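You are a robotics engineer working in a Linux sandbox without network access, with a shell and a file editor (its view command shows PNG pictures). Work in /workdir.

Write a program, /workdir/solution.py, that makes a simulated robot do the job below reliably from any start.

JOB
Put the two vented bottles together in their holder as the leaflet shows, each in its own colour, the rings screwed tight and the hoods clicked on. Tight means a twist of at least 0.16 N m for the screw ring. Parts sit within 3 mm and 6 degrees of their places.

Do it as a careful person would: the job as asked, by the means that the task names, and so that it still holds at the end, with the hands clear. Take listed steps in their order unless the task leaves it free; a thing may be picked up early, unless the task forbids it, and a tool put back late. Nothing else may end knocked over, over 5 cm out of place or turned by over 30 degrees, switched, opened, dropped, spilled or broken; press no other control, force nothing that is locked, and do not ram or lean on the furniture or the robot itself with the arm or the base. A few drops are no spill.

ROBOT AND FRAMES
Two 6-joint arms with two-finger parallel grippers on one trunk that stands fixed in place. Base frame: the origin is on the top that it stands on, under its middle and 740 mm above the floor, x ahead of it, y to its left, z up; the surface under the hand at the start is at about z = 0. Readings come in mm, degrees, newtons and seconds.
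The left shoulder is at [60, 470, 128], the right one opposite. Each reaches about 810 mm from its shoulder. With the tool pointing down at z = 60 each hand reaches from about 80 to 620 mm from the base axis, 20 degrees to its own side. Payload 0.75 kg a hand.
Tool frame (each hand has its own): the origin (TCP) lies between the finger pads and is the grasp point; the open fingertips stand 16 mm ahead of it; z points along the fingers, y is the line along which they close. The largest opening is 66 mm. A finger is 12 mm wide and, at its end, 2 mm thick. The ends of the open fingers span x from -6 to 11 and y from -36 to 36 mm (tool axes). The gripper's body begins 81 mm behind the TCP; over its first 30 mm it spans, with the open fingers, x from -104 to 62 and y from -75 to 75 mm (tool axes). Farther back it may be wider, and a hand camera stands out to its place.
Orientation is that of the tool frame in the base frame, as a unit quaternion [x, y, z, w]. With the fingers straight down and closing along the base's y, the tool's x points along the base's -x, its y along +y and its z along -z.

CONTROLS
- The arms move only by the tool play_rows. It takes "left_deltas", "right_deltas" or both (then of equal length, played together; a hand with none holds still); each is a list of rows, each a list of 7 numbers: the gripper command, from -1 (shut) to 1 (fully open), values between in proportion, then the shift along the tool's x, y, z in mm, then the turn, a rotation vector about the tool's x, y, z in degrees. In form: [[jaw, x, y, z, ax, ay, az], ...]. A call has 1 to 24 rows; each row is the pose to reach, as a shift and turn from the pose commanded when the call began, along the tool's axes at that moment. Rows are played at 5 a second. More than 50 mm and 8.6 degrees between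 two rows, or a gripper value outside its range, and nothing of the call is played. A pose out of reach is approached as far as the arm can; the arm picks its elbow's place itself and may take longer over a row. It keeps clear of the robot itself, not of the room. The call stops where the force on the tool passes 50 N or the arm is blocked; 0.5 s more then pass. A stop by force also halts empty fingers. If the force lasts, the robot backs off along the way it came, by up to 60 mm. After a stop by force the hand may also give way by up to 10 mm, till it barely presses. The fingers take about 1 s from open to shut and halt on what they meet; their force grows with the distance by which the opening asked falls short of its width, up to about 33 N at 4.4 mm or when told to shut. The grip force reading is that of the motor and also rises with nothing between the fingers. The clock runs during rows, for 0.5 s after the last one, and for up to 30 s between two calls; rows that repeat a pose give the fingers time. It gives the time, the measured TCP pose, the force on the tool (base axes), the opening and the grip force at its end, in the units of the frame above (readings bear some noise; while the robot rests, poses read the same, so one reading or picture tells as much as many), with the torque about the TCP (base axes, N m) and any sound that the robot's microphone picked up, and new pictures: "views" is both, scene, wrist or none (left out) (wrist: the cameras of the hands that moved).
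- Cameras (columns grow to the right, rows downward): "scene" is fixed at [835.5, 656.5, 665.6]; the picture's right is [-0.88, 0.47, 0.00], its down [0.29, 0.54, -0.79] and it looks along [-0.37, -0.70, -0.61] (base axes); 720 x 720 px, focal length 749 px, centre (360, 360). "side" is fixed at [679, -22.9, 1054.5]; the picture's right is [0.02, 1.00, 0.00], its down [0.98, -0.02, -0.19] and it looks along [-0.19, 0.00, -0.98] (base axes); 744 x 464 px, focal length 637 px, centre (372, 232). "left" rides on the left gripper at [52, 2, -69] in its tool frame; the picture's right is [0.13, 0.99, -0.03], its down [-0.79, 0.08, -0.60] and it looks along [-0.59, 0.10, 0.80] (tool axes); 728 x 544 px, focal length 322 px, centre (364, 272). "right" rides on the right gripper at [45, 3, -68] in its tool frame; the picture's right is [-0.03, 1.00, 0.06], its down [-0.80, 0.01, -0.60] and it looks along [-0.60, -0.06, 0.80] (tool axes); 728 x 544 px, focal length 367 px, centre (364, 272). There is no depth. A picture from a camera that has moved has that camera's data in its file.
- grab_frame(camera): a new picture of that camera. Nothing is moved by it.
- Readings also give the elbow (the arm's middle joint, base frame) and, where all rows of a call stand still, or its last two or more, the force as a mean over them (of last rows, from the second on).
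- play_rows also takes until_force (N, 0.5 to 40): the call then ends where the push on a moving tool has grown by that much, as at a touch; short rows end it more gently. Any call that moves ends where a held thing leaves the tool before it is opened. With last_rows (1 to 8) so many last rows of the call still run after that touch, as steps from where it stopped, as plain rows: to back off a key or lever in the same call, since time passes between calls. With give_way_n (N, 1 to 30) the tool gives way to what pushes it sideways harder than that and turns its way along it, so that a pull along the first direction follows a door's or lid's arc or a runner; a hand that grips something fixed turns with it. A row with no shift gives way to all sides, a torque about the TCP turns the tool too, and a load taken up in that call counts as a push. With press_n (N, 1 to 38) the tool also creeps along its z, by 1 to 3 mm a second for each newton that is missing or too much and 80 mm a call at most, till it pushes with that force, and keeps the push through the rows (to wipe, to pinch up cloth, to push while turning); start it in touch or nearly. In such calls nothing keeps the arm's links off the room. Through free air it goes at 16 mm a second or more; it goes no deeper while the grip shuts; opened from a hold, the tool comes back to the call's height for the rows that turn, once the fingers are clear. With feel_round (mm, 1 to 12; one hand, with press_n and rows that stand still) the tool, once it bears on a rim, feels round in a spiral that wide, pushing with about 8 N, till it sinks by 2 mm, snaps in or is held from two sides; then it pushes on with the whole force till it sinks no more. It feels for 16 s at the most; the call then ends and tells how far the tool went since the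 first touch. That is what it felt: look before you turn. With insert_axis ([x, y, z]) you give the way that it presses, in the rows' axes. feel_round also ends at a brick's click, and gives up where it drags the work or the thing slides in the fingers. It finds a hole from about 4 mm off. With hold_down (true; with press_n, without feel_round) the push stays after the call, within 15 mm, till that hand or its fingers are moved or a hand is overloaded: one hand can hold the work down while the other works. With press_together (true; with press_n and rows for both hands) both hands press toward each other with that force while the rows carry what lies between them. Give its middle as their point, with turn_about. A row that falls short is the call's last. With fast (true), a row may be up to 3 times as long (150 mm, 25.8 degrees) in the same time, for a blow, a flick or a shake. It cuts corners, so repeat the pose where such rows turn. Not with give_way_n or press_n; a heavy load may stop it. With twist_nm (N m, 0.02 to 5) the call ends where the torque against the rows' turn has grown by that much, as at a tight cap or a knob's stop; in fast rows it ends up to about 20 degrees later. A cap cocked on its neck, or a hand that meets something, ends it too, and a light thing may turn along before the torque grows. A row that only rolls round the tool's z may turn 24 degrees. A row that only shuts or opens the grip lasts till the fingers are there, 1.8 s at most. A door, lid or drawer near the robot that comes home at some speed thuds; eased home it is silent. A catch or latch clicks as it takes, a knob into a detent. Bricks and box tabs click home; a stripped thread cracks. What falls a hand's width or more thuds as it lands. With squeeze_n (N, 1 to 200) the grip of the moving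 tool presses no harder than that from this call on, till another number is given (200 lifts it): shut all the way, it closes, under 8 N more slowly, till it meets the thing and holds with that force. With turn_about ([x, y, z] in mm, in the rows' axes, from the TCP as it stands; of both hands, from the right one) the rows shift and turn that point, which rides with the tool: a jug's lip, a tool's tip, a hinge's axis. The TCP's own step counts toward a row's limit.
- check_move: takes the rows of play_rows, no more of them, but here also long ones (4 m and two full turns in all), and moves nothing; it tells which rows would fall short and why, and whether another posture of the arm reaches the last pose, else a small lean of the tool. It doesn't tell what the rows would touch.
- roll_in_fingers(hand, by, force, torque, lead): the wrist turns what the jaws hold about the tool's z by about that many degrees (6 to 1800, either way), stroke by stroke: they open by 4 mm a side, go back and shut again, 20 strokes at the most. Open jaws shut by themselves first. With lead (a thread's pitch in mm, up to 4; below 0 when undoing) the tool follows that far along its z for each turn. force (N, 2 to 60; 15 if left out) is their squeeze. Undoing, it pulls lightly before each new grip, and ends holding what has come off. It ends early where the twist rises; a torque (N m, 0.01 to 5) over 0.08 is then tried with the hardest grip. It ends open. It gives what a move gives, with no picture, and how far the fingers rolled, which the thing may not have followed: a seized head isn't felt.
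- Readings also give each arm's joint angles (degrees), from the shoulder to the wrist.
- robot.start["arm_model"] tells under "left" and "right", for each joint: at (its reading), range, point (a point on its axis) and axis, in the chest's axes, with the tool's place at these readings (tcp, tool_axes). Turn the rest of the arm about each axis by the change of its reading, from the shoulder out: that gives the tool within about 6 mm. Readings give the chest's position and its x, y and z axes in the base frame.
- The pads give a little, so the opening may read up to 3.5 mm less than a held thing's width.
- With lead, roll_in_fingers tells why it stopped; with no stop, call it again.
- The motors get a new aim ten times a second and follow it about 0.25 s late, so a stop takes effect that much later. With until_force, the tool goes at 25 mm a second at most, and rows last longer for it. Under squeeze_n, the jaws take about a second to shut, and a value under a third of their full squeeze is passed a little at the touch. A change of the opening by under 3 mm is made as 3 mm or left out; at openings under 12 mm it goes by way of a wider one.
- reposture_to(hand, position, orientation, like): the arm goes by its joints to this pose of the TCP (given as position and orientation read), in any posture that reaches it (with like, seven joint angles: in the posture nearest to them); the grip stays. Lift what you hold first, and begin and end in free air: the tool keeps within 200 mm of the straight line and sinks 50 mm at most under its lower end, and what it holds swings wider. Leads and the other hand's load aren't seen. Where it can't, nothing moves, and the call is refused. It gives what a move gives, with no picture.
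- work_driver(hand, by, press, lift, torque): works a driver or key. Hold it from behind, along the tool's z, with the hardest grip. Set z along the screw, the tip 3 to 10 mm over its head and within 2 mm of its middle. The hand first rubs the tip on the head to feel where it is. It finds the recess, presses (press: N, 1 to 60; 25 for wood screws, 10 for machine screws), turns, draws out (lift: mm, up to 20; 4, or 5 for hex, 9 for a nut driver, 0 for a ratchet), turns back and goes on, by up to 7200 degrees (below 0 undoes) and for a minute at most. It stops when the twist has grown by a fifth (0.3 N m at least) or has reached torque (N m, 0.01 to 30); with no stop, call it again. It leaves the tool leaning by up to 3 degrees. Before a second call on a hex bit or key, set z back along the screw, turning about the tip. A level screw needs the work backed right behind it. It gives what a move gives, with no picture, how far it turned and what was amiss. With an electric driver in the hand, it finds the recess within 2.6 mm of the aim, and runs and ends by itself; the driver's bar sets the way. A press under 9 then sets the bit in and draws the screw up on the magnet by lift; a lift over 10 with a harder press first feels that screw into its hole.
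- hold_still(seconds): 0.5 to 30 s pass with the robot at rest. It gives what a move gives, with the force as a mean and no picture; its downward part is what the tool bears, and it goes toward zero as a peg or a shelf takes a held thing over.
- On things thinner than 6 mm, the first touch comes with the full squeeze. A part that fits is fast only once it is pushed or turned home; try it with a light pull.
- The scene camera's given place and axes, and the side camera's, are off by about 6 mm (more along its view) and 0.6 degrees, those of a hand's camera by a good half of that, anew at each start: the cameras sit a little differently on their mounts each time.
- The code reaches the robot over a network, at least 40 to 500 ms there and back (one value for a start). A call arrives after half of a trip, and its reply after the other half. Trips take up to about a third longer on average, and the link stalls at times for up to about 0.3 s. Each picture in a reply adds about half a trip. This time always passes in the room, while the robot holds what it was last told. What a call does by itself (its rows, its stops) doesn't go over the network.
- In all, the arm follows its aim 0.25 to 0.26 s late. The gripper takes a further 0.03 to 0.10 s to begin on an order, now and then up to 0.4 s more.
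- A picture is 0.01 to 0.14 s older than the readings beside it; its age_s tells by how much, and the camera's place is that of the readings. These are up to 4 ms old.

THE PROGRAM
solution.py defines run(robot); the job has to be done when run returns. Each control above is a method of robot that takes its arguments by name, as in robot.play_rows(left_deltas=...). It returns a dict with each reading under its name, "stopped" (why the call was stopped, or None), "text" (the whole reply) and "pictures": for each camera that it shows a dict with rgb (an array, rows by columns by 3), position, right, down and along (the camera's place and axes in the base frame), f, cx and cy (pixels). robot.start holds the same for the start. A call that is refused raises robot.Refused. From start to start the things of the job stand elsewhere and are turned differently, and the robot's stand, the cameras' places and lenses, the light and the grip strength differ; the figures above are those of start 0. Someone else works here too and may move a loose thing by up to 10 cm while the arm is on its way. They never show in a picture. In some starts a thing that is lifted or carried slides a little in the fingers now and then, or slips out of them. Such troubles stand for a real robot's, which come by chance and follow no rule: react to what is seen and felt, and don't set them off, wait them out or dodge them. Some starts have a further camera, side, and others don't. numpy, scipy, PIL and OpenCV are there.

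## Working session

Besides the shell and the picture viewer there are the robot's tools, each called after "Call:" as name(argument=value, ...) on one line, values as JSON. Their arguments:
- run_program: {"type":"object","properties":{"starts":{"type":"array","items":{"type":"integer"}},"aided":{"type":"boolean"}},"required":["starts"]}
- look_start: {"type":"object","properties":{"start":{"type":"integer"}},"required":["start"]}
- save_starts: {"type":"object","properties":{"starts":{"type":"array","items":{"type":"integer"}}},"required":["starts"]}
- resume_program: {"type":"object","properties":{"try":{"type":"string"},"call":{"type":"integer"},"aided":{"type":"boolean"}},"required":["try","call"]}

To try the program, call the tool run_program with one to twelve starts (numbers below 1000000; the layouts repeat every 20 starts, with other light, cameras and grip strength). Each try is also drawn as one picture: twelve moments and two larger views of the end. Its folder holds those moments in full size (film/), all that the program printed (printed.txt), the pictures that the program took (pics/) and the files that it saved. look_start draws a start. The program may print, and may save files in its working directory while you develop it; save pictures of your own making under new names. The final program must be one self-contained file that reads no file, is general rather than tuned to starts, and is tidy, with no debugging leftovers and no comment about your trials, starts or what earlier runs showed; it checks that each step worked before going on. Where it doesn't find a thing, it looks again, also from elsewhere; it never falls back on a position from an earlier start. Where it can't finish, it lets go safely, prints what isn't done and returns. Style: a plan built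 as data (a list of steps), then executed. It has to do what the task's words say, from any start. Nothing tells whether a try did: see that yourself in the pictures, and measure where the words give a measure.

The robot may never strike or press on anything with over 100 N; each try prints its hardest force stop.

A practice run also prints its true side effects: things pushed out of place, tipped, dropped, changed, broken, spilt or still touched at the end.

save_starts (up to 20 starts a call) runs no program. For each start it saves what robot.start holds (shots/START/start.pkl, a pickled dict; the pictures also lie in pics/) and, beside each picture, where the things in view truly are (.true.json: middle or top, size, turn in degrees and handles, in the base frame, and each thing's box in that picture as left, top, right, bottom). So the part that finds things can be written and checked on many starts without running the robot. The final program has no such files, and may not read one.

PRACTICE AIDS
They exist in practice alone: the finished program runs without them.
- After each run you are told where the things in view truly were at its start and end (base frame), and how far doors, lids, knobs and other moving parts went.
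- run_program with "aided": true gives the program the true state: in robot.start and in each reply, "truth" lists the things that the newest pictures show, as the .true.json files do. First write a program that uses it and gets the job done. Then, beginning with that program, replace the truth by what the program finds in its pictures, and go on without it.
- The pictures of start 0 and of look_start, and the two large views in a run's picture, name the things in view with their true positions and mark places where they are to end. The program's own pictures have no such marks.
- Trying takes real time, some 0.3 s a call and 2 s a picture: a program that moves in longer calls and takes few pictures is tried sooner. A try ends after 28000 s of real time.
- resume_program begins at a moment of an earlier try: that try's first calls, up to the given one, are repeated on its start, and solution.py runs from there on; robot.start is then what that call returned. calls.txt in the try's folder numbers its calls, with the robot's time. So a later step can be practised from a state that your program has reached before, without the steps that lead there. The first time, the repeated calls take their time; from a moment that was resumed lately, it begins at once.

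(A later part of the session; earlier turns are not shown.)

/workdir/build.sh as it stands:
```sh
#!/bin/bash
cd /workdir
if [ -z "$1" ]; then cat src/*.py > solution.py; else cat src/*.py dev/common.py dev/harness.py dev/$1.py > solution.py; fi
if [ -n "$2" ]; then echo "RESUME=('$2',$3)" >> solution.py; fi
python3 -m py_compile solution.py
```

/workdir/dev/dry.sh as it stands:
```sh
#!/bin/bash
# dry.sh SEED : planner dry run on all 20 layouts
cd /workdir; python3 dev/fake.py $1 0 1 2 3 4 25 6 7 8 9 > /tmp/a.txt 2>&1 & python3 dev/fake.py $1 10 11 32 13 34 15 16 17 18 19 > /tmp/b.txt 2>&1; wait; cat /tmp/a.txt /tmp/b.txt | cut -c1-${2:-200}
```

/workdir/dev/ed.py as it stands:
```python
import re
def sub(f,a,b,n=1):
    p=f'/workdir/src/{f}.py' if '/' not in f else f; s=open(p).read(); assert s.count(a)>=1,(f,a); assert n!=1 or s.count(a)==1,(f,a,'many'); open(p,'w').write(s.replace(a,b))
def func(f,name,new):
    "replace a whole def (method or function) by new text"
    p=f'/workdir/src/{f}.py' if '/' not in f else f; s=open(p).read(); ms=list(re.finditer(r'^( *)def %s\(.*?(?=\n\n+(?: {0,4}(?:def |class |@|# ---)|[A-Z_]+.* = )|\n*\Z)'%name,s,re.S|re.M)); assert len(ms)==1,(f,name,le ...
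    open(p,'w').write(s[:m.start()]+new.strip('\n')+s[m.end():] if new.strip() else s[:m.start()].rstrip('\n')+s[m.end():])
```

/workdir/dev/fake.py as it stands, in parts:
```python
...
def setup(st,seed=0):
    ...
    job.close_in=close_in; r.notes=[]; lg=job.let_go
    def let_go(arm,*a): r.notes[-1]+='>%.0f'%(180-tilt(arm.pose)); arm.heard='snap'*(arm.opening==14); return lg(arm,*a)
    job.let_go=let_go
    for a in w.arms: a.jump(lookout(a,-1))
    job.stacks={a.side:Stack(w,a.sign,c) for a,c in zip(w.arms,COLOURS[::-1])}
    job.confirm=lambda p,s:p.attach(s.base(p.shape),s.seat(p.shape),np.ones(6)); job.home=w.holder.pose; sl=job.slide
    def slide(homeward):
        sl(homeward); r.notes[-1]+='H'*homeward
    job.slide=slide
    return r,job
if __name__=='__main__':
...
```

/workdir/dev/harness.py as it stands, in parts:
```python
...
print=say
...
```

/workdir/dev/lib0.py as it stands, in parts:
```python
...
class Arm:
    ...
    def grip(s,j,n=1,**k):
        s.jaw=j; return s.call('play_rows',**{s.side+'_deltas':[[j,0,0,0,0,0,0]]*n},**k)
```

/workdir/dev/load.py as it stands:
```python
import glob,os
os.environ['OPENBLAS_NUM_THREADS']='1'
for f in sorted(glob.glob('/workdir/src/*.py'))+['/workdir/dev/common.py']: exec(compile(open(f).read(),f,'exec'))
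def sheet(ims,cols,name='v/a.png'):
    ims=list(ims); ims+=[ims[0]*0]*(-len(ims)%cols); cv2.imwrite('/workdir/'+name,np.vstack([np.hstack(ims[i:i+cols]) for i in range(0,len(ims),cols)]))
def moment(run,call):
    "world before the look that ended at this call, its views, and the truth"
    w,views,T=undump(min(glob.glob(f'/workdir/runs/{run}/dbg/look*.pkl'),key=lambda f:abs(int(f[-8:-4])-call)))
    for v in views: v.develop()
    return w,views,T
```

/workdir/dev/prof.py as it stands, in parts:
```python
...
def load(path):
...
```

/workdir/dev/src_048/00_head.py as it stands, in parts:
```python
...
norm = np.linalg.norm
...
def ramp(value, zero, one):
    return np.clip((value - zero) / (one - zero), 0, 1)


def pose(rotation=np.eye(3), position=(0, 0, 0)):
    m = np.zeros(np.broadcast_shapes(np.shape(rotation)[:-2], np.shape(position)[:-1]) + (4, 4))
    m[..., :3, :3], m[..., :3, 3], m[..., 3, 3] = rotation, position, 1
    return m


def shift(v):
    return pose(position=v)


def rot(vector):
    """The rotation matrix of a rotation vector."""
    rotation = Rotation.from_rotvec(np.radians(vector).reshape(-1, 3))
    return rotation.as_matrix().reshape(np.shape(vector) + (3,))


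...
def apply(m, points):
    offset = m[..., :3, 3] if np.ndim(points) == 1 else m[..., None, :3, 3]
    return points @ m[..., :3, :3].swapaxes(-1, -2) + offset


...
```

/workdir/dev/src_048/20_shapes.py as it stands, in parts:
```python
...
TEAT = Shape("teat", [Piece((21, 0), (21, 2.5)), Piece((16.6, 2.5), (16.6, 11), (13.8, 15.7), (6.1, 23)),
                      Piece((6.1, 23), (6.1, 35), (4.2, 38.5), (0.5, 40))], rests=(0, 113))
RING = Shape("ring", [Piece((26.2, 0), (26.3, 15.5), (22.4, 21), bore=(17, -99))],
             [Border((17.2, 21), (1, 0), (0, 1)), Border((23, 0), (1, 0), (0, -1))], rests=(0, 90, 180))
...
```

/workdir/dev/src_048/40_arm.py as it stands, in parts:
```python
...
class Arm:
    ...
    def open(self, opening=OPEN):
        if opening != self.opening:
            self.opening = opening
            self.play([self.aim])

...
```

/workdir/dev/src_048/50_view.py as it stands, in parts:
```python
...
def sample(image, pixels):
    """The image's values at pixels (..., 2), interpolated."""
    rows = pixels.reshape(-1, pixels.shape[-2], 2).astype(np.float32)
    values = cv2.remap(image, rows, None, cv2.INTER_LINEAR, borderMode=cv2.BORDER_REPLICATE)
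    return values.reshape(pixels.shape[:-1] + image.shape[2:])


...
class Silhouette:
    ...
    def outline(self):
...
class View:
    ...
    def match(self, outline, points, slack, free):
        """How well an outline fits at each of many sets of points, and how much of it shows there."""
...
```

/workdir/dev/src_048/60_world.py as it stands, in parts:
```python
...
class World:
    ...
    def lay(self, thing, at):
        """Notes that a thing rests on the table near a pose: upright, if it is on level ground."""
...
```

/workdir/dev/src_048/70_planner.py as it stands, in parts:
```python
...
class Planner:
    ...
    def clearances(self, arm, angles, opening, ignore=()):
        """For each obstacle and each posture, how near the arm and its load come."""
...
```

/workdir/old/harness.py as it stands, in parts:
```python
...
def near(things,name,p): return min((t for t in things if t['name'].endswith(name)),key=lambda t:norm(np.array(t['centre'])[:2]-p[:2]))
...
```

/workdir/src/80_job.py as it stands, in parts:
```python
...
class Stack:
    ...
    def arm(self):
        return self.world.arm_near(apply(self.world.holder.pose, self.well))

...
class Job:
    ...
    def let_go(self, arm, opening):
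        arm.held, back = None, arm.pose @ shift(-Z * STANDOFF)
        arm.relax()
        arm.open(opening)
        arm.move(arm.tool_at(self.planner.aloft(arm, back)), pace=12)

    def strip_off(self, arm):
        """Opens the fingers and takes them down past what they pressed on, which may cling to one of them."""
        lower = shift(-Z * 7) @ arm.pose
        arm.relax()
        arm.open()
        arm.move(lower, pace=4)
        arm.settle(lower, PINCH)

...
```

View /workdir/v/a.png

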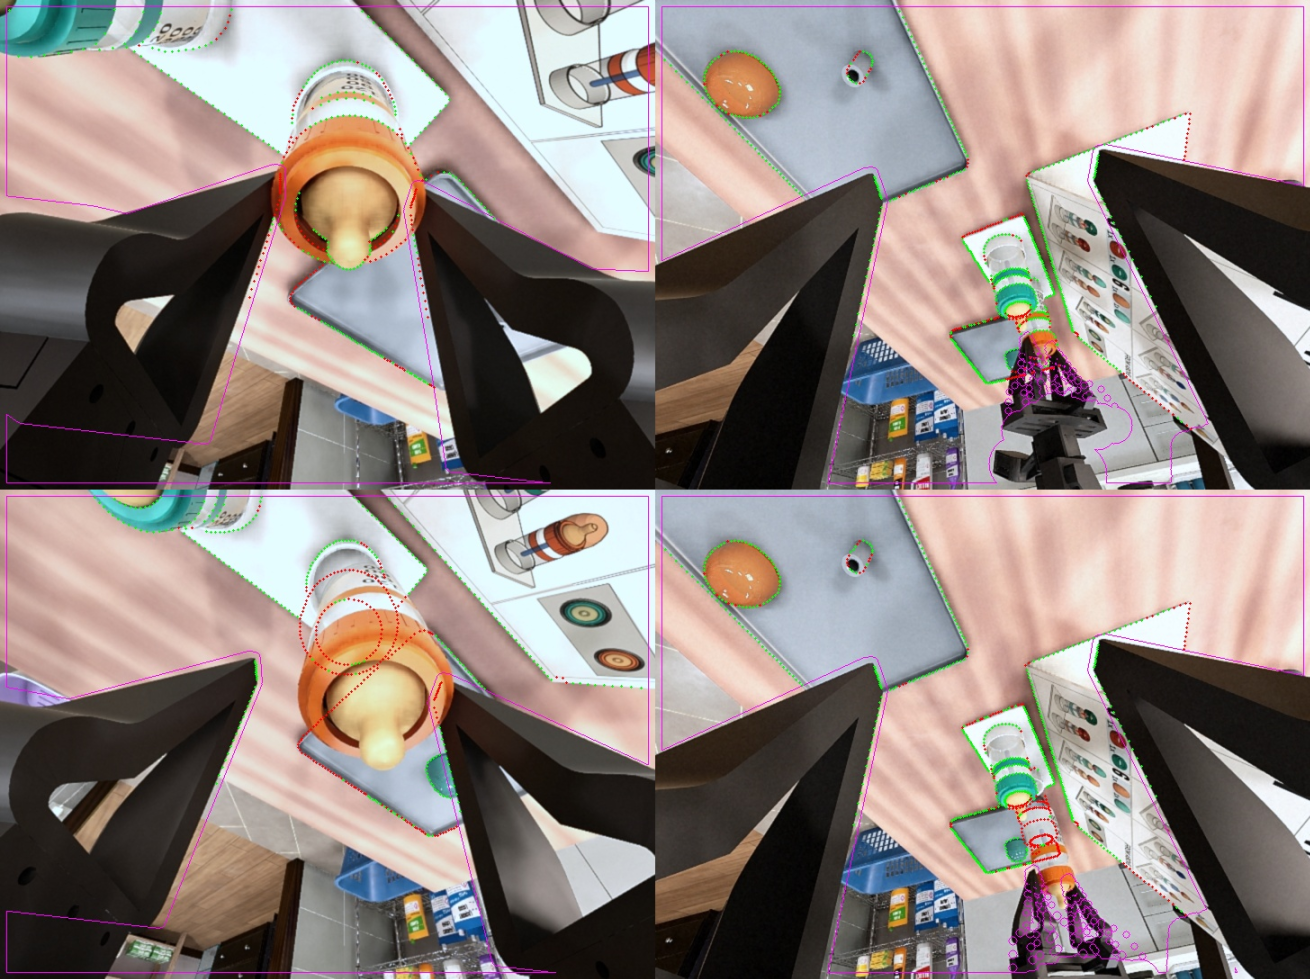

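```bash
cd /workdir && python3 - <<'E'
import sys; sys.path.insert(0,'dev')
from ed import sub,func
sub('80_job','''            world.lay(part, part.pose)
            self.let_go(arm, grip.opening)
        if shape in (TEAT, RING):''','''            world.lay(part, part.pose)
            if shape is RING:
                self.strip_off(arm)
            self.let_go(arm, grip.opening)
        if shape in (TEAT, RING):''')
sub('80_job','''        """Opens the fingers and takes them down past what they pressed on, which may cling to one of them."""
        lower = shift(-Z * 7) @ arm.pose
''','''        """Opens the fingers and takes them down past a ring, which may cling to one of them."""
        arm.held, lower = None, shift(-Z * 7) @ arm.pose
''')
sub('60_world','''                found, shown = view.match(outline, apply(pose(rot(np.degrees(moves[:, 3:])), moves[:, :3]), outline.points), 6, free)
''','''                moved = apply(pose(rot(np.degrees(moves[:, 3:])), moves[:, :3]), outline.points)
                found, shown = view.match(outline, moved, 6, free)
''')
E
cat src/50_view.py; sed -n 1,30p src/00_head.py
```

```text
# ---------------------------------------------------------------- pictures

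# For each colour: its hue, the half-width of its hues, and its least saturation.
HUES = {"blue": (222, 18, 0.4), "latex": (40, 16, 0.22), "teal": (170, 23, 0.22), "orange": (20, 14, 0.42)}
SIGHT = 520.0  # how far from a camera things are sought and judged
WAYS = apply(spin(Z, np.arange(0, 360, 22.5)), X)[:, :2].astype(np.float32)


def sample(image, pixels):
    """The image's values at pixels (..., 2), interpolated."""
    rows = pixels.reshape(-1, pixels.shape[-2], 2).astype(np.float32)
    values = cv2.remap(image, rows, None, cv2.INTER_LINEAR, borderMode=cv2.BORDER_REPLICATE)
    return values.reshape(pixels.shape[:-1] + image.shape[2:])


@dataclass
class Outline:
    """Points where a tint should end in a picture, with the outward direction in that picture."""

    tint: str
    points: np.ndarray
    normals: np.ndarray

    def only(self, keep):
        return Outline(self.tint, self.points[keep], self.normals[keep])


class Silhouette:
    """The polygon that a convex solid fills in a picture."""

    def __init__(self, view, owner, points, tint, backdrop=False):
        self.view, self.owner, self.tint, self.backdrop = view, owner, tint, backdrop
        self.distance = norm(points.mean(0) - view.camera[:3, 3])
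        pixels, _ = view.project(points)
        order = cv2.convexHull(pixels.astype(np.float32), returnPoints=False)[:, 0]
        order = np.r_[order, order[0]]
        self.corners, self.pixels = points[order], pixels[order]
        self.normals = unit(np.diff(self.pixels, axis=0)[:, ::-1] * (1, -1))
        self.offsets = (self.normals * self.pixels[:-1]).sum(1)
        self.low, self.high = self.pixels.min(0) - 4, self.pixels.max(0) + 4

    def covers(self, pixels, margin):
        return (pixels @ self.normals.T - self.offsets).max(1) < margin

    def outline(self):
        lengths = norm(np.diff(self.corners if self.backdrop else self.pixels, axis=0), axis=1)
        ends = np.r_[0, np.cumsum(lengths)]
        along = np.arange(0.01, ends[-1], max(4, ends[-1] / (200 if self.backdrop else 80)))
        side = np.searchsorted(ends, along) - 1
        part = ((along - ends[side]) / lengths[side])[:, None]
        return Outline(self.tint, self.corners[side] * (1 - part) + self.corners[side + 1] * part,
                       self.normals[side])


class View:
    """A picture from a hand's camera, with the state of both arms when it was taken."""

    def __init__(self, arm, other):
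        picture = arm.photograph()
        self.arm, self.other = copy.copy(arm), copy.copy(other)
        self.raw, self.focal = picture["rgb"], picture["f"]
        self.centre = np.array([picture["cx"], picture["cy"]]) - 0.5
        self.size = np.array(self.raw.shape[1::-1])
        self.develop()
        self.aim()

    def develop(self):
        """Balances the picture's white, and works out how well each pixel has each tint.

        Glare bleaches the colours and turns the warm ones yellow.
        """
        self.rgb = cv2.GaussianBlur(self.raw.astype(np.float32), (0, 0), 0.6) / self.arm.white
        hue, saturation, value = cv2.split(cv2.cvtColor(self.rgb / 255, cv2.COLOR_RGB2HSV))
        lit, warmth = ramp(value, 0.08, 0.16), (self.rgb[..., 0] - self.rgb[..., 2]) / (255 * value + 10)
        glare, bleach = (ramp(self.rgb[..., channel] * self.arm.white[channel], 228, 244) for channel in (0, 1))
        tints = {name: lit * ramp(abs((hue - centre - 10 * glare + 180) % 360 - 180) - 10 * glare, width + 10, width)
                 * ramp(saturation, least - 0.12, least) for name, (centre, width, least) in HUES.items()}
        tints["latex"] = np.maximum(tints["latex"], glare * bleach * ramp(warmth, -0.1, 0.04))
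        tints["pale"] = tints["clear"] = lit * ramp(warmth + 0.06 * bleach, 0.24, 0.14) * ramp(saturation, 0.5, 0.38)
        tints["dark"] = ramp(value, 0.45, 0.3)
        self.tints = {name: (255 * match).astype(np.uint8) for name, match in tints.items()}
        self.fringes = {}

    def aim(self):
        self.camera = self.arm.camera

    def project(self, points):
        local = (points - self.camera[:3, 3]) @ self.camera[:3, :3]
        depth = np.maximum(local[..., 2:], 3)
        return local[..., :2] / depth * self.focal + self.centre, depth[..., 0]

    def shows(self, pixels, free):
        column, row = np.moveaxis(np.clip(pixels, 0, self.size - 1).astype(int), -1, 0)
        return free[row, column]

    def tinted(self, pixels, tint):
        return sample(self.tints[tint], pixels) / 255

    def fringe(self, tint, slack):
        """For each outward direction and each cell of slack pixels, how well a tint ends near there."""
        if (tint, slack) not in self.fringes:
            across, down = (cv2.Sobel(self.rgb, -1, *order, scale=0.25) for order in ((1, 0), (0, 1)))
            xx, xy, yy = (np.einsum("ijk,ijk->ij", a, b) for a, b in ((across, across), (across, down), (down, down)))
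            layers, match, cell = [], self.tints[tint] / np.float32(255), np.ones((slack + 1, slack + 1), np.uint8)
            for x, y in WAYS:
                along = np.maximum(x * x * xx + 2 * x * y * xy + y * y * yy, 0)
                edge = ramp(np.sqrt(along) - np.sqrt(abs(xx + yy - along)), 3, 14)
                step = np.rint([2.2 * y, 2.2 * x]).astype(int)
                edge *= np.roll(match, step, (0, 1)) * (1 - 0.5 * np.roll(match, -2 * step, (0, 1)))
                layers.append(cv2.GaussianBlur(cv2.dilate(edge, cell)[::slack, ::slack], (3, 3), 0.7))
            if sum(fringe.size for fringe in self.fringes.values()) > 1e6:
                self.fringes.clear()
            self.fringes[tint, slack] = (255 * np.array(layers)).astype(np.uint8)
        return self.fringes[tint, slack]

    def busy(self, points, radius, tint, slack, free):
        """Whether a tint ends anywhere within a radius of each point."""
        edges = cv2.blur(self.fringe(tint, slack).max(0) * free[::slack, ::slack], (9, 9)) > 38
        apart = cv2.distanceTransform((~edges).astype(np.uint8), cv2.DIST_L2, 3).clip(0, 1e4) * slack
        pixels, depth = self.project(points)
        nearest = np.clip(pixels, 0, self.size - 1)
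        off = (sample(apart, nearest / slack) + norm(pixels - nearest, axis=1)) * depth / self.focal
        return (off < radius) & (depth > 20) & (norm(points - self.camera[:3, 3], axis=1) < SIGHT + radius / 2)

    def match(self, outline, points, slack, free):
        """How well an outline fits at each of many sets of points, and how much of it shows there."""
        pixels, _ = self.project(points)
        column, row = np.moveaxis(np.clip(pixels, 0, self.size - slack).round().astype(int), -1, 0)
        way = np.rint(bearing(outline.normals) / 22.5).astype(int) % 16
        shown = free[row, column]
        fringe = self.fringe(outline.tint, slack)[way, (row + slack // 2) // slack, (column + slack // 2) // slack]
        return (fringe * shown).mean(-1) / 255, shown.mean(-1)

    def silhouettes(self, thing, at):
        solids = [(piece, apply(at, piece.points * thing.scale)) for piece in thing.shape.pieces]
        pixels, depth = self.project(np.concatenate([points for _, points in solids]))
        ahead = pixels[depth > 15]
        if len(ahead) < 0.7 * len(pixels) or (ahead.max(0) < 0).any() or (ahead.min(0) > self.size).any():
            return []
        return [Silhouette(self, thing, self.cropped(points), piece.tint or thing.tint, piece.backdrop)
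                for piece, points in solids]

    def cropped(self, points):
        """The corners of that part of a convex solid which lies ahead of the camera."""
        depth = (points - self.camera[:3, 3]) @ self.camera[:3, 2] - 40
        ahead, behind = np.flatnonzero(depth > 0), np.flatnonzero(depth <= 0)
        if not len(behind) or not len(ahead):
            return points
        a, b = grid(ahead[::6], behind[::6]).astype(int).T
        return np.r_[points[ahead], points[a] + (points[b] - points[a]) * (depth[a] / (depth[a] - depth[b]))[:, None]]

    def free(self, silhouettes=()):
        """The pixels, away from the frame, that show neither the robot nor one of these silhouettes."""
        mask = np.pad(np.ones(self.size[::-1] - 14, np.uint8), 7)
        fingers = [Silhouette(self, None, cuts[i:i + 2].reshape(-1, 3), "dark") for sign in (-1, 1)
                   for cuts in [apply(self.arm.pose, finger_cuts(self.arm.reading("width"), sign, FINGER[:, 0]))]
                   for i in range(2)]
        for silhouette in [*fingers, *silhouettes]:
            polygon = np.clip(silhouette.pixels, -20000, 20000).astype(np.int32)
            cv2.fillPoly(mask, [polygon], 0)
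            cv2.polylines(mask, [polygon], True, 0, 9 if silhouette in fingers else 3)
        centres, radii = self.other.body(self.other.angles, self.other.reading("width"))
        for pixel, depth, radius in zip(*self.project(centres), radii):
            if depth > 60:
                cv2.circle(mask, pixel.astype(int).tolist(), int(max(radius, 4) * self.focal / depth), 0, -1)
        return mask > 0

    def outlines(self, thing, at, silhouettes):
        """For each tint, the outline of a thing that the silhouettes leave in sight, and its share."""
        own = [silhouette for silhouette in silhouettes if silhouette.owner is thing]
        lines = [(silhouette, silhouette.outline()) for silhouette in own]
        lines += [(None, self.border(border, thing, at)) for border in thing.shape.borders if own]
        kept = {}
        for source, line in lines:
            if not len(line.points):
                continue
            pixels, _ = self.project(line.points)
            inner, hidden = np.zeros((2, len(pixels)), bool)
            low, high, base = pixels.min(0), pixels.max(0), source or own[0]
            for other in silhouettes:
                if other is source or (other.low > high).any() or (other.high < low).any():
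                    continue
                if other.owner is thing:
                    if source and other.backdrop <= source.backdrop:
                        inner |= other.covers(pixels, 1)
                elif not other.backdrop and (base.backdrop or other.distance < base.distance
                                             or line.tint in (other.tint, "clear")):
                    hidden |= other.covers(pixels, 3)
            kept.setdefault(line.tint, []).append((line.points[~inner], line.normals[~inner], hidden[~inner]))
        merged = {tint: [np.concatenate(arrays) for arrays in zip(*parts)] for tint, parts in kept.items()}
        return {tint: (Outline(tint, points, normals).only(~hidden), len(points))
                for tint, (points, normals, hidden) in merged.items()}

    def filling(self, thing):
        """How well points inside a thing's solid pieces have its tint."""
        points = [(s.outline().points + 1.5 * s.corners.mean(0)) / 2.5
                  for s, piece in zip(self.silhouettes(thing, thing.pose), thing.shape.pieces)
                  if s.tint == thing.tint and (piece.backdrop or not piece.bore)]
        if not points:
            return []
        pixels = self.project(np.concatenate(points))[0]
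        return self.tinted(pixels, thing.tint)[self.shows(pixels, self.free())]

    def border(self, border, thing, at):
        points = apply(at, border.points * thing.scale)
        pixels, _ = self.project(points)
        normals = unit((np.roll(pixels, 1, 0) - np.roll(pixels, -1, 0))[:, ::-1] * (1, -1))
        inside, _ = self.project(points + border.toward @ at[:3, :3].T)
        normals *= np.sign((normals * (pixels - inside)).sum(1, keepdims=True))
        facing = (unit(self.camera[:3, 3] - points) * (border.outward @ at[:3, :3].T)).sum(1) > 0.15
        return Outline(border.tint or thing.tint, points, normals).only(facing)

    def fingertips(self):
        """The ends and the far edges of the pads."""
        points, normals, tool = [], [], self.arm.pose
        for sign in (-1, 1):
            near, far, back = ([x, sign * self.arm.reading("width") / 2, z]
                               for z, x in (FINGER[0, [0, 2]], FINGER[0, :2], FINGER[1, :2]))
            for edge, third in ((np.linspace(near, far, 16)[2:-2], back), (np.linspace(far, back, 24)[1:-6], near)):
                pixels, _ = self.project(apply(tool, np.array([edge[0], edge[-1], third])))
                normal = unit((pixels[1] - pixels[0])[::-1] * (1, -1))
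                points.append(apply(tool, edge))
                normals.append(np.tile(normal * np.sign(normal @ (pixels[0] - pixels[2])), (len(edge), 1)))
        return Outline("dark", np.concatenate(points), np.concatenate(normals))

    def measure(self, outline, reach):
        """How far outward of each outline point its tint truly ends, and how distinctly."""
        pixels, _ = self.project(outline.points)
        steps = np.arange(-reach - 4, reach + 4.1, 0.5)
        probes = pixels[:, None] + outline.normals[:, None] * steps[:, None]
        aside = outline.normals[:, None, ::-1] * (1, -1)
        colours = (sample(self.rgb, probes + aside * 0.7) + sample(self.rgb, probes - aside * 0.7)) / 2
        match, slope = self.tinted(probes, outline.tint), np.zeros(probes.shape[:2])
        slope[:, 2:-2] = norm(colours[:, 4:] - colours[:, :-4], axis=2)
        i, rows = np.arange(8, len(steps) - 8), np.arange(len(pixels))
        inside, outside = (match[:, i - 3] + match[:, i - 5]) / 2, (match[:, i + 5] + match[:, i + 8]) / 2
        peak = (slope[:, i] >= slope[:, i - 1]) & (slope[:, i] >= slope[:, i + 1])
        merit = peak * np.sqrt(slope[:, i]) * inside * (1 - 0.7 * outside) * np.exp(-0.5 * (steps[i] / reach) ** 2)
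        best = merit.argmax(1)
        before, top, after = (slope[rows, i[best] + k] for k in (-1, 0, 1))
        fine = np.clip(0.25 * (before - after) / np.minimum(before - 2 * top + after, -1e-6), -0.5, 0.5)
        edge = probes[rows, i[best], None]
        skew = norm(sample(self.rgb, edge + aside) - sample(self.rgb, edge - aside), axis=2)[:, 0] / (top + 1)
        contrast = norm(colours[rows, i[best] - 4] - colours[rows, i[best] + 4], axis=1)
        quality = (peak * inside * (1 - outside * (0.7 if outline.tint == "pale" else 0.1)))[rows, best]
        return steps[i[best]] + fine, quality * ramp(contrast, 8, 20) * ramp(skew, 0.7, 0.35)

    def wrenches(self, outline):
        """How many pixels outward each outline point goes for each entry of a twist."""
        pixels, depth = self.project(outline.points)
        local = np.c_[outline.normals * self.focal, -(outline.normals * (pixels - self.centre)).sum(1)]
        gain = local / depth[:, None] @ self.camera[:3, :3].T
        return np.c_[gain, np.cross(outline.points, gain)]


"""Puts two vented bottles together in their holder.

The hands' cameras are matched against the outlines of the known shapes. That gives the places of
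the things and, at the same time, the errors of the arms. Lengths are in mm and angles in degrees.
Poses are 4 x 4 matrices in the base frame, or stacks of them.
"""
import copy
import itertools
from dataclasses import dataclass
from functools import partial
from typing import Callable

import cv2
import numpy as np
from scipy.spatial import cKDTree
from scipy.spatial.transform import Rotation


class Trouble(Exception):
    """A step did not work out."""


class Stuck(Trouble):
    """A part can't be moved without force, so trying again is of no use."""


# ---------------------------------------------------------------- geometry

X, Y, Z = np.eye(3)
norm = np.linalg.norm
```

```bash
cd /workdir && grep -n "\.rgb" src/*.py dev/common.py dev/harness.py | grep -v 50_view | cut -c1-160; python3 - <<'E'
import sys; sys.path.insert(0,'dev')
from ed import sub,func
sub('50_view','''        self.rgb = cv2.GaussianBlur(self.raw.astype(np.float32), (0, 0), 0.6) / self.arm.white
        hue, saturation, value = cv2.split(cv2.cvtColor(self.rgb / 255, cv2.COLOR_RGB2HSV))
        lit, warmth = ramp(value, 0.08, 0.16), (self.rgb[..., 0] - self.rgb[..., 2]) / (255 * value + 10)
        glare, bleach = (ramp(self.rgb[..., channel] * self.arm.white[channel], 228, 244) for channel in (0, 1))
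''','''        rgb = cv2.GaussianBlur(self.raw.astype(np.float32), (0, 0), 0.6) / self.arm.white
        hue, saturation, value = cv2.split(cv2.cvtColor(rgb / 255, cv2.COLOR_RGB2HSV))
        lit, warmth = ramp(value, 0.08, 0.16), (rgb[..., 0] - rgb[..., 2]) / (255 * value + 10)
        glare, bleach = (ramp(rgb[..., channel] * self.arm.white[channel], 228, 244) for channel in (0, 1))
''')
sub('50_view','''        tints["pale"] = tints["clear"] = lit *''','''        tints["pale"] = lit *''')
sub('50_view','''        self.fringes = {}

    def aim''','''        self.tints["clear"] = self.tints["pale"]
        self.rgb, self.fringes = (rgb * self.STEPS).astype(np.uint16), {}

    def aim''')
sub('50_view','''when it was taken."""

''','''when it was taken."""

    STEPS = 64  # to a grey level, in the balanced picture that is kept

''')
sub('50_view','''    def tinted(self''','''    def colours(self, pixels):
        return sample(self.rgb, pixels) / self.STEPS

    def tinted(self''')
sub('50_view','cv2.Sobel(self.rgb, -1, *order, scale=0.25)','cv2.Sobel(self.rgb, cv2.CV_32F, *order, scale=0.25 / self.STEPS)')
sub('50_view','(sample(self.rgb, probes + aside * 0.7) + sample(self.rgb, probes - aside * 0.7))','(self.colours(probes + aside * 0.7) + self.colours(probes - aside * 0.7))')
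sub('50_view','sample(self.rgb, edge + aside) - sample(self.rgb, edge - aside)','self.colours(edge + aside) - self.colours(edge - aside)')
E
cd dev; python3 q27.py
```

```text
dev/common.py:18:    v.aim(); im=cv2.resize(np.ascontiguousarray(v.rgb.clip(0,255).astype(np.uint8)[...,::-1]),None,fx=k,fy=k,interpolation=cv2.INTER_CUBIC if k
dev/harness.py:23:    for v in lean: v.rgb=v.tints=v.fringes=None
base (38, 41)
127.48373079299927 362 [np.int64(314), np.int64(196), np.int64(199), np.int64(199), np.int64(199), np.int64(199), np.int64(236), np.int64(269), np.int64(269), np.int64(269), np.int64(269), np.int64(269), np.int64(269), np.int64(269), np.int64(270), np.int64(270), np.int64(270), np.int64(270), np.int64(270), np.int64(301)]
tray [440.0 253.0  24.0] t0 7.3/0.49 | tray [ 522.0 -325.0   24.0] t0 6.1/0.67 | holder [491.0 -39.0  16.0] t0 12.0/0.74 | leaflet [229.0  23.0 133.0] t0 4.7/0.67 | teal bottle [ 503.0 -394.0   51.0] t0 5.6/0.93 | blue vent [ 475.0 -308.0   44.0] t0 7.8/0.95 | latex teat [ 484.0 -234.0   23.0] t0 7.8/0.96 | teal ring [ 569.0 -267.0   14.0] t1 6.8/0.94 | teal hood [433.0 280.0  23.0] t0 9.6/0.89 | orange bottle [383.0 321.0  51.0] t0 7.9/0.86 | blue vent [605.0 248.0  13.0] t76 7.1/0.94 | latex teat [404.0 169.0  23.0] t0 11.0/0.90 | orange ring [502.0 168.0  14.0] t1 11.2/0.78 | orange hood [ 580.0 -340.0   23.0] t0 6.1/0.87
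```

```bash
cd /workdir && sed -i 's/v\.rgb\.clip(0,255)/(v.rgb\/\/64).clip(0,255)/' dev/common.py; grep -n "^PINCH\|^TIP\|PINCH =" src/*.py; cat > dev/cling2.py <<'E'
"clinging rings: height of the TCP over the ring's middle and sideways offset, call by call"
import pickle,sys,glob,collections,numpy as np
from scipy.spatial.transform import Rotation as R
N=collections.Counter(); norm=np.linalg.norm; H=collections.defaultdict(list)
for f in sorted(glob.glob('/workdir/runs/*/replies.pkl')):
    try: P=[x for x in pickle.load(open(f,'rb')) if x[1]!='grab_frame']
    except Exception: continue
    for i,(a,b) in enumerate(zip(P,P[1:-6])):
        for s in('left','right'):
            if s+'_width' in a[2] and s+'_width' in b[2] and b[2][s+'_width']>a[2][s+'_width']+7 and a[2][s+'_grasp_force']>4 and a[2][s+'_width']>42:
                p=np.array(a[2][s+'_position']); M=R.from_quat(a[2][s+'_orientation']).as_matrix()
                T=[t for t in a[3] if t[0] in ('ring','hood','bottle')]
                if not T: continue
                t=min(T,key=lambda t:norm(t[1]-p-8*M[:,2]+(0,0,{'hood':-10,'ring':0,'bottle':14}[t[0]]))); near=lambda x:min((u for u in x[3] if u[0]==t[0]),key=lambda u:norm(np.subtract(u[1],t[1])[:2]),default=t)
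                key=t[0]+'T'*(a[2][s+'_grasp_force']>26.5); N[key]+=1
                rel=lambda x:(np.subtract(near(x)[1],t[1])-(x[2][s+'_position']-p))
                H[key].append(p[2]-t[1][2])
                if abs(np.subtract(near(b)[1],t[1])@M[:,1])>4.5: print(f.split('/')[-2],b[0],key,'w',a[2][s+'_width'],'h %.1f'%(p[2]-t[1][2]),*['(y%.0f dz%.1f t%d)'%(rel(x)@M[:,1],rel(x)[2],near(x)[2]) for x in P[i+1:i+6]])
print(N,{k:np.percentile(v,[10,50,90]).round(1) for k,v in H.items()})
E
python3 dev/cling2.py
```

```text
src/20_shapes.py:91:PINCH = np.array([4.0, 0, 10])  # the point between the pads with which things are taken
020_start26 311 ringT w 49.2 h 9.8 (y-8 dz1.9 t4) (y0 dz5.7 t0) (y1 dz1.1 t0) (y0 dz1.0 t0) (y1 dz1.0 t0)
020_start27 409 ringT w 47.7 h 9.7 (y-8 dz1.8 t6) (y1 dz5.1 t0) (y2 dz0.2 t0) (y0 dz0.8 t0) (y0 dz0.8 t0)
020_start27 490 ringT w 48.0 h 10.3 (y-9 dz0.8 t6) (y1 dz0.0 t0) (y0 dz-0.2 t0) (y1 dz-0.7 t0) (y1 dz-0.7 t0)
020_start28 544 ringT w 47.6 h 11.9 (y-8 dz2.9 t5) (y-0 dz-0.1 t0) (y-0 dz-0.2 t0) (y-1 dz-0.3 t0) (y-0 dz-0.1 t0)
020_start30 321 ringT w 49.7 h 7.9 (y-7 dz1.0 t4) (y-1 dz0.2 t0) (y0 dz0.2 t0) (y-1 dz0.1 t0) (y-1 dz0.1 t0)
020_start33 414 ringT w 50.7 h -3.0 (y-8 dz1.9 t4) (y-1 dz5.6 t0) (y3 dz-0.6 t0) (y3 dz-0.9 t0) (y5 dz-63.4 t0)
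021_start31 416 ring w 49.6 h 6.5 (y-1 dz-2.2 t24) (y4 dz-59.2 t24) (y37 dz-136.1 t24) (y43 dz-183.6 t24) (y26 dz-187.2 t24)
024_start42 109 bottle w 47.6 h 25.3 (y91 dz-136.2 t0) (y91 dz-136.2 t0) (y91 dz-136.2 t0) (y91 dz-136.2 t0) (y90 dz-136.0 t0)
024_start44 530 ringT w 50.7 h -3.4 (y-8 dz2.9 t5) (y-0 dz5.3 t0) (y0 dz-1.8 t0) (y-1 dz-63.9 t0) (y41 dz-45.8 t0)
024_start45 76 bottle w 49.4 h 24.3 (y16 dz-137.5 t90) (y16 dz-137.5 t90) (y16 dz-137.4 t90) (y16 dz-137.5 t90) (y16 dz-137.4 t90)
024_start45 103 bottle w 49.7 h 12.3 (y8 dz-26.7 t106) (y7 dz-63.4 t106) (y-19 dz-174.8 t106) (y-42 dz-171.2 t106) (y-64 dz-166.3 t106)
024_start52 107 bottle w 49.0 h 23.4 (y-5 dz-72.3 t0) (y-5 dz-72.3 t0) (y-5 dz-72.5 t0) (y-5 dz-72.5 t0) (y-5 dz-72.5 t0)
024_start54 420 ring w 51.6 h 12.9 (y-9 dz-101.3 t0) (y-9 dz-101.3 t0) (y-9 dz-101.2 t0) (y-9 dz-101.2 t0) (y-10 dz-102.0 t0)
024_start56 389 ringT w 49.0 h 9.9 (y-8 dz2.1 t3) (y-1 dz1.6 t0) (y1 dz-0.3 t0) (y1 dz-2.7 t0) (y-2 dz-1.0 t0)
024_start58 333 ringT w 52.4 h 8.1 (y-7 dz0.9 t3) (y-0 dz5.6 t0) (y0 dz1.1 t0) (y-1 dz-2.4 t0) (y-1 dz0.1 t0)
024_start58 482 hood w 49.4 h 3.0 (y-7 dz-48.9 t0) (y-7 dz-48.9 t0) (y-8 dz-49.0 t0) (y-8 dz-49.0 t0) (y-8 dz-49.3 t0)
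024_start58 556 hood w 49.6 h 0.9 (y-8 dz-76.1 t0) (y-8 dz-76.1 t0) (y-8 dz-76.4 t0) (y-8 dz-76.4 t0) (y-9 dz-77.1 t0)
025_start62 403 ring w 47.8 h 8.7 (y5 dz2.0 t9) (y9 dz-61.5 t5) (y174 dz-142.1 t5) (y174 dz-142.1 t5) (y174 dz-142.1 t5)
025_start62 468 ringT w 47.8 h 7.8 (y9 dz2.0 t5) (y2 dz5.7 t0) (y1 dz-0.2 t0) (y0 dz-2.1 t0) (y-0 dz-2.2 t0)
025_start66 672 hood w 48.2 h 0.8 (y-5 dz-2.0 t0) (y-5 dz-59.6 t0) (y-4 dz-98.2 t0) (y-3 dz-60.9 t0) (y-3 dz-56.4 t0)
025_start67 334 ringT w 48.4 h 9.8 (y-8 dz1.7 t4) (y-1 dz2.9 t0) (y-1 dz-2.8 t0) (y-1 dz-4.3 t0) (y-1 dz-0.5 t0)
025_start69 426 ringT w 51.6 h 10.6 (y-8 dz1.9 t3) (y-2 dz1.8 t0) (y1 dz1.4 t0) (y-1 dz1.4 t0) (y-1 dz2.8 t0)
025_start69 439 ringT w 52.0 h 10.0 (y-6 dz1.0 t3) (y-0 dz2.3 t0) (y0 dz3.0 t0) (y0 dz2.7 t0) (y-0 dz1.1 t0)
026_start70 449 ringT w 49.5 h 10.1 (y-6 dz3.0 t5) (y-1 dz5.3 t0) (y0 dz0.8 t0) (y-1 dz0.6 t0) (y-1 dz0.6 t0)
026_start73 366 ringT w 51.4 h 11.7 (y-6 dz1.8 t2) (y-3 dz0.7 t0) (y-0 dz0.8 t0) (y-1 dz0.8 t0) (y-2 dz1.0 t0)
026_start75 367 ringT w 46.7 h -3.3 (y-10 dz2.8 t7) (y-1 dz1.4 t0) (y0 dz0.3 t0) (y-2 dz-66.7 t0) (y-49 dz-99.9 t0)
026_start75 477 ringT w 46.1 h -6.0 (y-6 dz0.8 t3) (y-1 dz2.8 t0) (y0 dz-1.1 t0) (y1 dz-65.8 t0) (y142 dz-149.6 t0)
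026_start77 347 ringT w 47.2 h -5.2 (y10 dz2.3 t7) (y-1 dz0.6 t0) (y-1 dz-1.0 t0) (y-5 dz-63.6 t0) (y-60 dz-79.8 t0)
026_start77 460 ringT w 46.6 h -1.9 (y-10 dz2.9 t8) (y2 dz3.9 t0) (y2 dz-3.2 t0) (y2 dz-3.2 t0) (y1 dz-68.6 t0)
026_start79 394 ringT w 51.9 h 8.4 (y-6 dz0.9 t2) (y-4 dz3.5 t0) (y-1 dz2.0 t0) (y-0 dz-0.9 t0) (y0 dz-2.1 t0)
026_start79 516 ringT w 51.9 h 7.5 (y-6 dz1.0 t2) (y-3 dz1.1 t0) (y0 dz-0.9 t0) (y-0 dz-1.0 t0) (y-0 dz-1.0 t0)
031_start90 460 ringT w 50.4 h 10.7 (y7 dz2.0 t2) (y2 dz5.6 t0) (y-2 dz0.4 t0) (y0 dz0.9 t0) (y1 dz0.9 t0)
031_start94 501 ringT w 50.2 h -5.7 (y-8 dz1.2 t4) (y-7 dz0.6 t3) (y-8 dz0.4 t3) (y98 dz-147.9 t100) (y96 dz-194.7 t100)
031_start95 336 ringT w 47.7 h 9.6 (y8 dz1.8 t6) (y8 dz1.9 t6) (y9 dz4.3 t11) (y8 dz4.2 t11) (y-9 dz-7.1 t0)
031_start95 380 ringT w 47.3 h 9.7 (y9 dz2.0 t5) (y1 dz0.7 t0) (y1 dz6.4 t0) (y-1 dz0.1 t0) (y-1 dz0.0 t0)
031_start95 467 ringT w 47.3 h 7.3 (y9 dz1.7 t4) (y1 dz2.9 t0) (y-0 dz0.8 t0) (y1 dz-1.1 t0) (y-0 dz-1.3 t0)
031_start97 328 ringT w 47.8 h 8.9 (y-8 dz1.8 t5) (y-2 dz1.8 t0) (y-1 dz2.0 t0) (y0 dz2.0 t0) (y1 dz2.0 t0)
031_start97 365 ringT w 48.4 h 8.6 (y-8 dz2.7 t5) (y-7 dz1.4 t4) (y-5 dz0.6 t4) (y-0 dz-0.6 t0) (y-5 dz-65.1 t0)
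031_start97 435 ringT w 47.9 h 11.8 (y-8 dz2.3 t5) (y2 dz4.8 t0) (y2 dz3.8 t0) (y2 dz3.8 t0) (y2 dz1.1 t0)
033_start102 421 ringT w 47.9 h 7.1 (y8 dz3.0 t4) (y2 dz5.2 t0) (y1 dz-1.1 t0) (y1 dz-1.1 t0) (y1 dz-1.4 t0)
033_start102 438 ringT w 47.5 h 7.7 (y8 dz2.0 t4) (y4 dz7.0 t0) (y4 dz7.0 t0) (y1 dz1.9 t0) (y0 dz1.8 t0)
033_start103 380 ringT w 46.8 h -3.1 (y-10 dz2.7 t7) (y5 dz9.8 t0) (y4 dz10.6 t0) (y2 dz10.3 t0) (y-0 dz-12.1 t0)
033_start103 509 ringT w 46.8 h -1.3 (y10 dz2.6 t6) (y-1 dz6.7 t0) (y0 dz6.8 t0) (y1 dz-11.1 t0) (y-0 dz-10.3 t0)
033_start104 430 ringT w 52.0 h 11.5 (y-6 dz2.0 t2) (y-3 dz5.2 t0) (y-1 dz-4.6 t0) (y0 dz2.5 t0) (y-0 dz0.0 t0)
033_start106 322 ringT w 49.4 h 9.5 (y-8 dz1.1 t4) (y-1 dz6.3 t0) (y-0 dz-2.8 t0) (y1 dz-1.0 t0) (y1 dz2.1 t0)
033_start106 335 ringT w 49.8 h 10.0 (y7 dz2.1 t5) (y-2 dz6.4 t0) (y-1 dz6.5 t0) (y-1 dz6.5 t0) (y-0 dz6.1 t0)
033_start106 432 ringT w 49.4 h 9.4 (y-8 dz1.2 t4) (y-7 dz1.9 t4) (y-7 dz2.2 t5) (y-1 dz9.8 t0) (y-0 dz9.9 t0)
033_start107 374 ringT w 48.4 h 10.0 (y-7 dz2.0 t5) (y-1 dz6.2 t0) (y1 dz5.8 t0) (y0 dz5.3 t0) (y-1 dz-1.8 t0)
033_start108 330 ringT w 47.6 h 10.7 (y-9 dz2.0 t4) (y-4 dz6.0 t0) (y-1 dz-1.6 t0) (y-0 dz-1.4 t0) (y0 dz-1.4 t0)
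033_start108 447 ringT w 47.3 h 12.7 (y8 dz3.0 t5) (y-0 dz7.5 t0) (y-0 dz7.6 t0) (y0 dz2.4 t0) (y-1 dz2.2 t0)
033_start109 378 ringT w 51.8 h 8.5 (y-7 dz1.9 t4) (y2 dz6.0 t0) (y0 dz-2.8 t0) (y1 dz0.4 t0) (y1 dz-0.1 t0)
034_start105 391 ringT w 48.4 h 6.9 (y-7 dz2.0 t4) (y-0 dz5.5 t0) (y1 dz2.9 t0) (y1 dz0.9 t0) (y0 dz1.7 t0)
034_start105 415 ringT w 47.6 h -6.5 (y-10 dz2.9 t7) (y1 dz5.2 t0) (y0 dz11.0 t0) (y1 dz10.4 t0) (y1 dz10.0 t0)
034_start105 443 ring w 49.6 h 2.0 (y7 dz-12.3 t0) (y6 dz-66.4 t0) (y19 dz-98.0 t0) (y52 dz-161.5 t0) (y67 dz-187.6 t0)
034_start110 464 ringT w 50.4 h 10.2 (y-7 dz0.8 t5) (y3 dz6.0 t0) (y2 dz1.8 t0) (y-0 dz1.6 t0) (y1 dz1.7 t0)
034_start112 357 ringT w 47.9 h 7.2 (y-7 dz3.1 t5) (y-0 dz6.4 t0) (y2 dz6.5 t0) (y1 dz4.8 t0) (y1 dz9.2 t0)
034_start112 435 ringT w 48.3 h 7.9 (y-9 dz2.0 t4) (y-1 dz4.6 t0) (y-0 dz5.7 t0) (y-0 dz5.5 t0) (y0 dz5.1 t0)
034_start112 502 hood w 46.9 h 2.3 (y-8 dz-3.6 t20) (y-11 dz-61.5 t20) (y-164 dz-123.5 t20) (y-164 dz-123.5 t20) (y-164 dz-123.5 t20)
034_start114 390 ringT w 51.4 h 9.3 (y7 dz2.1 t5) (y-3 dz3.3 t0) (y-1 dz10.4 t0) (y-2 dz7.0 t0) (y-1 dz7.6 t0)
034_start114 490 ringT w 51.5 h 9.1 (y6 dz2.0 t2) (y3 dz7.4 t0) (y3 dz7.4 t0) (y1 dz7.7 t0) (y2 dz7.7 t0)
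034_start116 366 ringT w 49.3 h 10.3 (y-8 dz2.0 t3) (y-3 dz8.4 t0) (y-0 dz-2.6 t0) (y1 dz-1.4 t0) (y2 dz-63.2 t0)
034_start116 565 hood w 47.9 h 6.2 (y-9 dz0.0 t2) (y-10 dz-65.3 t19) (y4 dz-111.7 t19) (y54 dz-186.1 t19) (y80 dz-206.2 t19)
034_start116 622 hood w 47.9 h 0.9 (y10 dz-1.4 t2) (y2 dz-57.6 t0) (y3 dz-99.4 t0) (y3 dz-66.9 t0) (y3 dz-62.9 t0)
034_start117 350 ringT w 47.1 h -5.3 (y-10 dz2.8 t7) (y0 dz6.0 t0) (y-0 dz-8.9 t0) (y-1 dz-13.4 t0) (y-6 dz-78.1 t0)
034_start118 335 ringT w 52.4 h 7.9 (y-7 dz2.2 t3) (y-0 dz8.1 t0) (y-1 dz9.3 t0) (y-0 dz-1.7 t0) (y-1 dz1.0 t0)
034_start118 512 hood w 51.3 h 3.2 (y7 dz-6.0 t23) (y5 dz-64.9 t23) (y-214 dz-109.7 t23) (y-214 dz-109.7 t23) (y-214 dz-109.7 t23)
051_start172 444 ring w 48.2 h 8.1 (y8 dz3.9 t7) (y9 dz0.6 t0) (y-210 dz-196.8 t0) (y5 dz-1.8 t22) (y1 dz0.3 t15)
051_start182 447 ringT w 47.5 h 7.6 (y8 dz2.0 t6) (y0 dz8.3 t0) (y-1 dz6.3 t0) (y-0 dz-0.4 t0) (y-0 dz-0.4 t0)
051_start185 392 ringT w 49.0 h 7.1 (y-6 dz0.8 t2) (y-2 dz10.9 t0) (y-1 dz7.6 t0) (y0 dz-1.0 t0) (y2 dz-56.6 t0)
051_start185 457 ringT w 49.3 h 13.0 (y-8 dz2.0 t3) (y-2 dz8.3 t0) (y0 dz1.7 t0) (y-1 dz-3.4 t0) (y0 dz1.7 t0)
051_start190 482 ringT w 49.8 h 10.3 (y-8 dz2.1 t5) (y-0 dz6.4 t0) (y1 dz2.4 t0) (y0 dz1.2 t0) (y1 dz-63.7 t0)
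Counter({'ringT': 435, 'bottle': 179, 'ring': 179, 'hood': 156}) {'bottle': array([21.3, 24.9, 28.5]), 'ring': array([ 6.7, 10.9, 14.9]), 'ringT': array([ 0.1,  8.5, 11.7]), 'hood': array([-0.5,  3.5,  7.6])}
```

```bash
cd /workdir && python3 - <<'E'
import sys; sys.path.insert(0,'dev')
from ed import sub
sub('80_job','arm.held, lower = None, shift(-Z * 7) @ arm.pose','arm.held, lower = None, shift(-Z * 9) @ arm.pose')
sub('dev/fake.py','''    job.slide=slide
''','''    job.slide=slide; so=job.strip_off
    def strip_off(arm):
        held=arm.held; ig=[x for x in w.parts if norm((x.middle-arm.pose[:3,3])[:2])<30]; room=lambda:job.planner.clearances(arm,arm.angles[None],66,ig).min(); a=room(); so(arm)
        if held and room()<16: r.notes.append('H-strip %.0f>%.0f'%(a,room()))
    job.strip_off=strip_off
''')
E
dev/dry.sh 2 170; dev/dry.sh 3 170 | grep "strip\|FAIL\|rror"
```

```text
0  c225 reach 540 room 9 screw_left_rin z150 scr 9 hoo:l40>39
1  c238 reach 546 room 32 bring_holder_w z89 scr 38
2  c256 reach 546 room 16 fit_left_teat z250 scr 34 ven:l26>49 hol:l60>60H
3  c243 reach 546 room 12 fit_right_bott z73 scr 27 ven:l16>70 hol:r60>60H
4  c241 reach 546 room 5 fit_left_bottl z79 scr 26 hol:l60>60H
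25 incomplete truth
6  c253 reach 546 room 14 fit_left_bottl z69 scr 17 ven:l16>80 H-strip 15>15>29 hol:r60>60H
7  c271 reach 546 room 4 fit_left_bottl z72 scr 13 ven:l4>54 ven:l16>59 H-strip 15>13>28 hol:l60>60H
8  c268 reach 546 room 12 fit_right_ring z102 scr 38 ven:l6>70 H-strip 13>12>19 hol:r60>60H
9  c247 reach 549 room 4 fit_left_bottl z76 scr 15 H-strip 14>11>29 hol:r60>60H
10  c248 reach 546 room 12 fit_left_ring z109 scr 35 ven:l17>60 H-strip 13>12>19 hol:l60>60H
11  c252 reach 546 room 14 screw_right_ri z184 scr 19 ven:l6>70
32 incomplete truth
13  c247 reach 550 room 14 bring_holder_w z27 scr 29 ven:l2>80 hol:r60>60H
34  c246 reach 555 room 1 bring_holder_w z30 scr 8 ven:l16>69 H-strip 12>10>29 H-strip 7>7>29 hol:r60>60H
15  c246 reach 546 room 13 fit_left_bottl z71 scr 17 ven:l16>60 hol:r60>60H
16  c242 reach 546 room 16 fit_left_hood z130 scr 28 hol:l60>60H
17  c250 reach 546 room 12 bring_holder_w z25 scr 25 hol:l60>60H
18  c247 reach 546 room 17 bring_holder_w z31 scr 27 ven:l31>60 hol:l60>60H
19  c249 reach 549 room 13 fit_left_bottl z74 scr 26 ven:l16>79 hol:r60>60H
6  c252 reach 546 room 15 fit_left_ring z103 scr 17 ven:l30>80 H-strip 15>15>29 hol:r60>60H
7  c277 reach 546 room 4 fit_left_bottl z72 scr 13 ven:l4>54 ven:l16>59 H-strip 15>14>29 hol:l60>60H
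9  c246 reach 549 room 4 fit_left_bottl z76 scr 15 H-strip 14>11>29 hol:r60>60H
11  c258 reach 546 room 7 fit_left_bottl z77 scr 18 ven:l6>70 H-strip 12>11>28
34  c249 reach 555 room 1 bring_holder_w z30 scr 8 ven:l26>49 H-strip 12>10>29 H-strip 7>7>29 hol:r60>60H
15  c248 reach 546 room 10 fit_left_ring z106 scr 17 ven:l16>70 H-strip 10>10>19 hol:r60>60H
16  c246 reach 546 room 10 fit_left_ring z108 scr 28 H-strip 13>11>19 hol:l60>60H
```

```bash
cd /workdir && ./build.sh && awk 'length>125' solution.py | wc -l; rm -rf dev/src_052; cp -r src dev/src_052; rm -f runs/051_*/dbg/look*.pkl
```

```text
0
```

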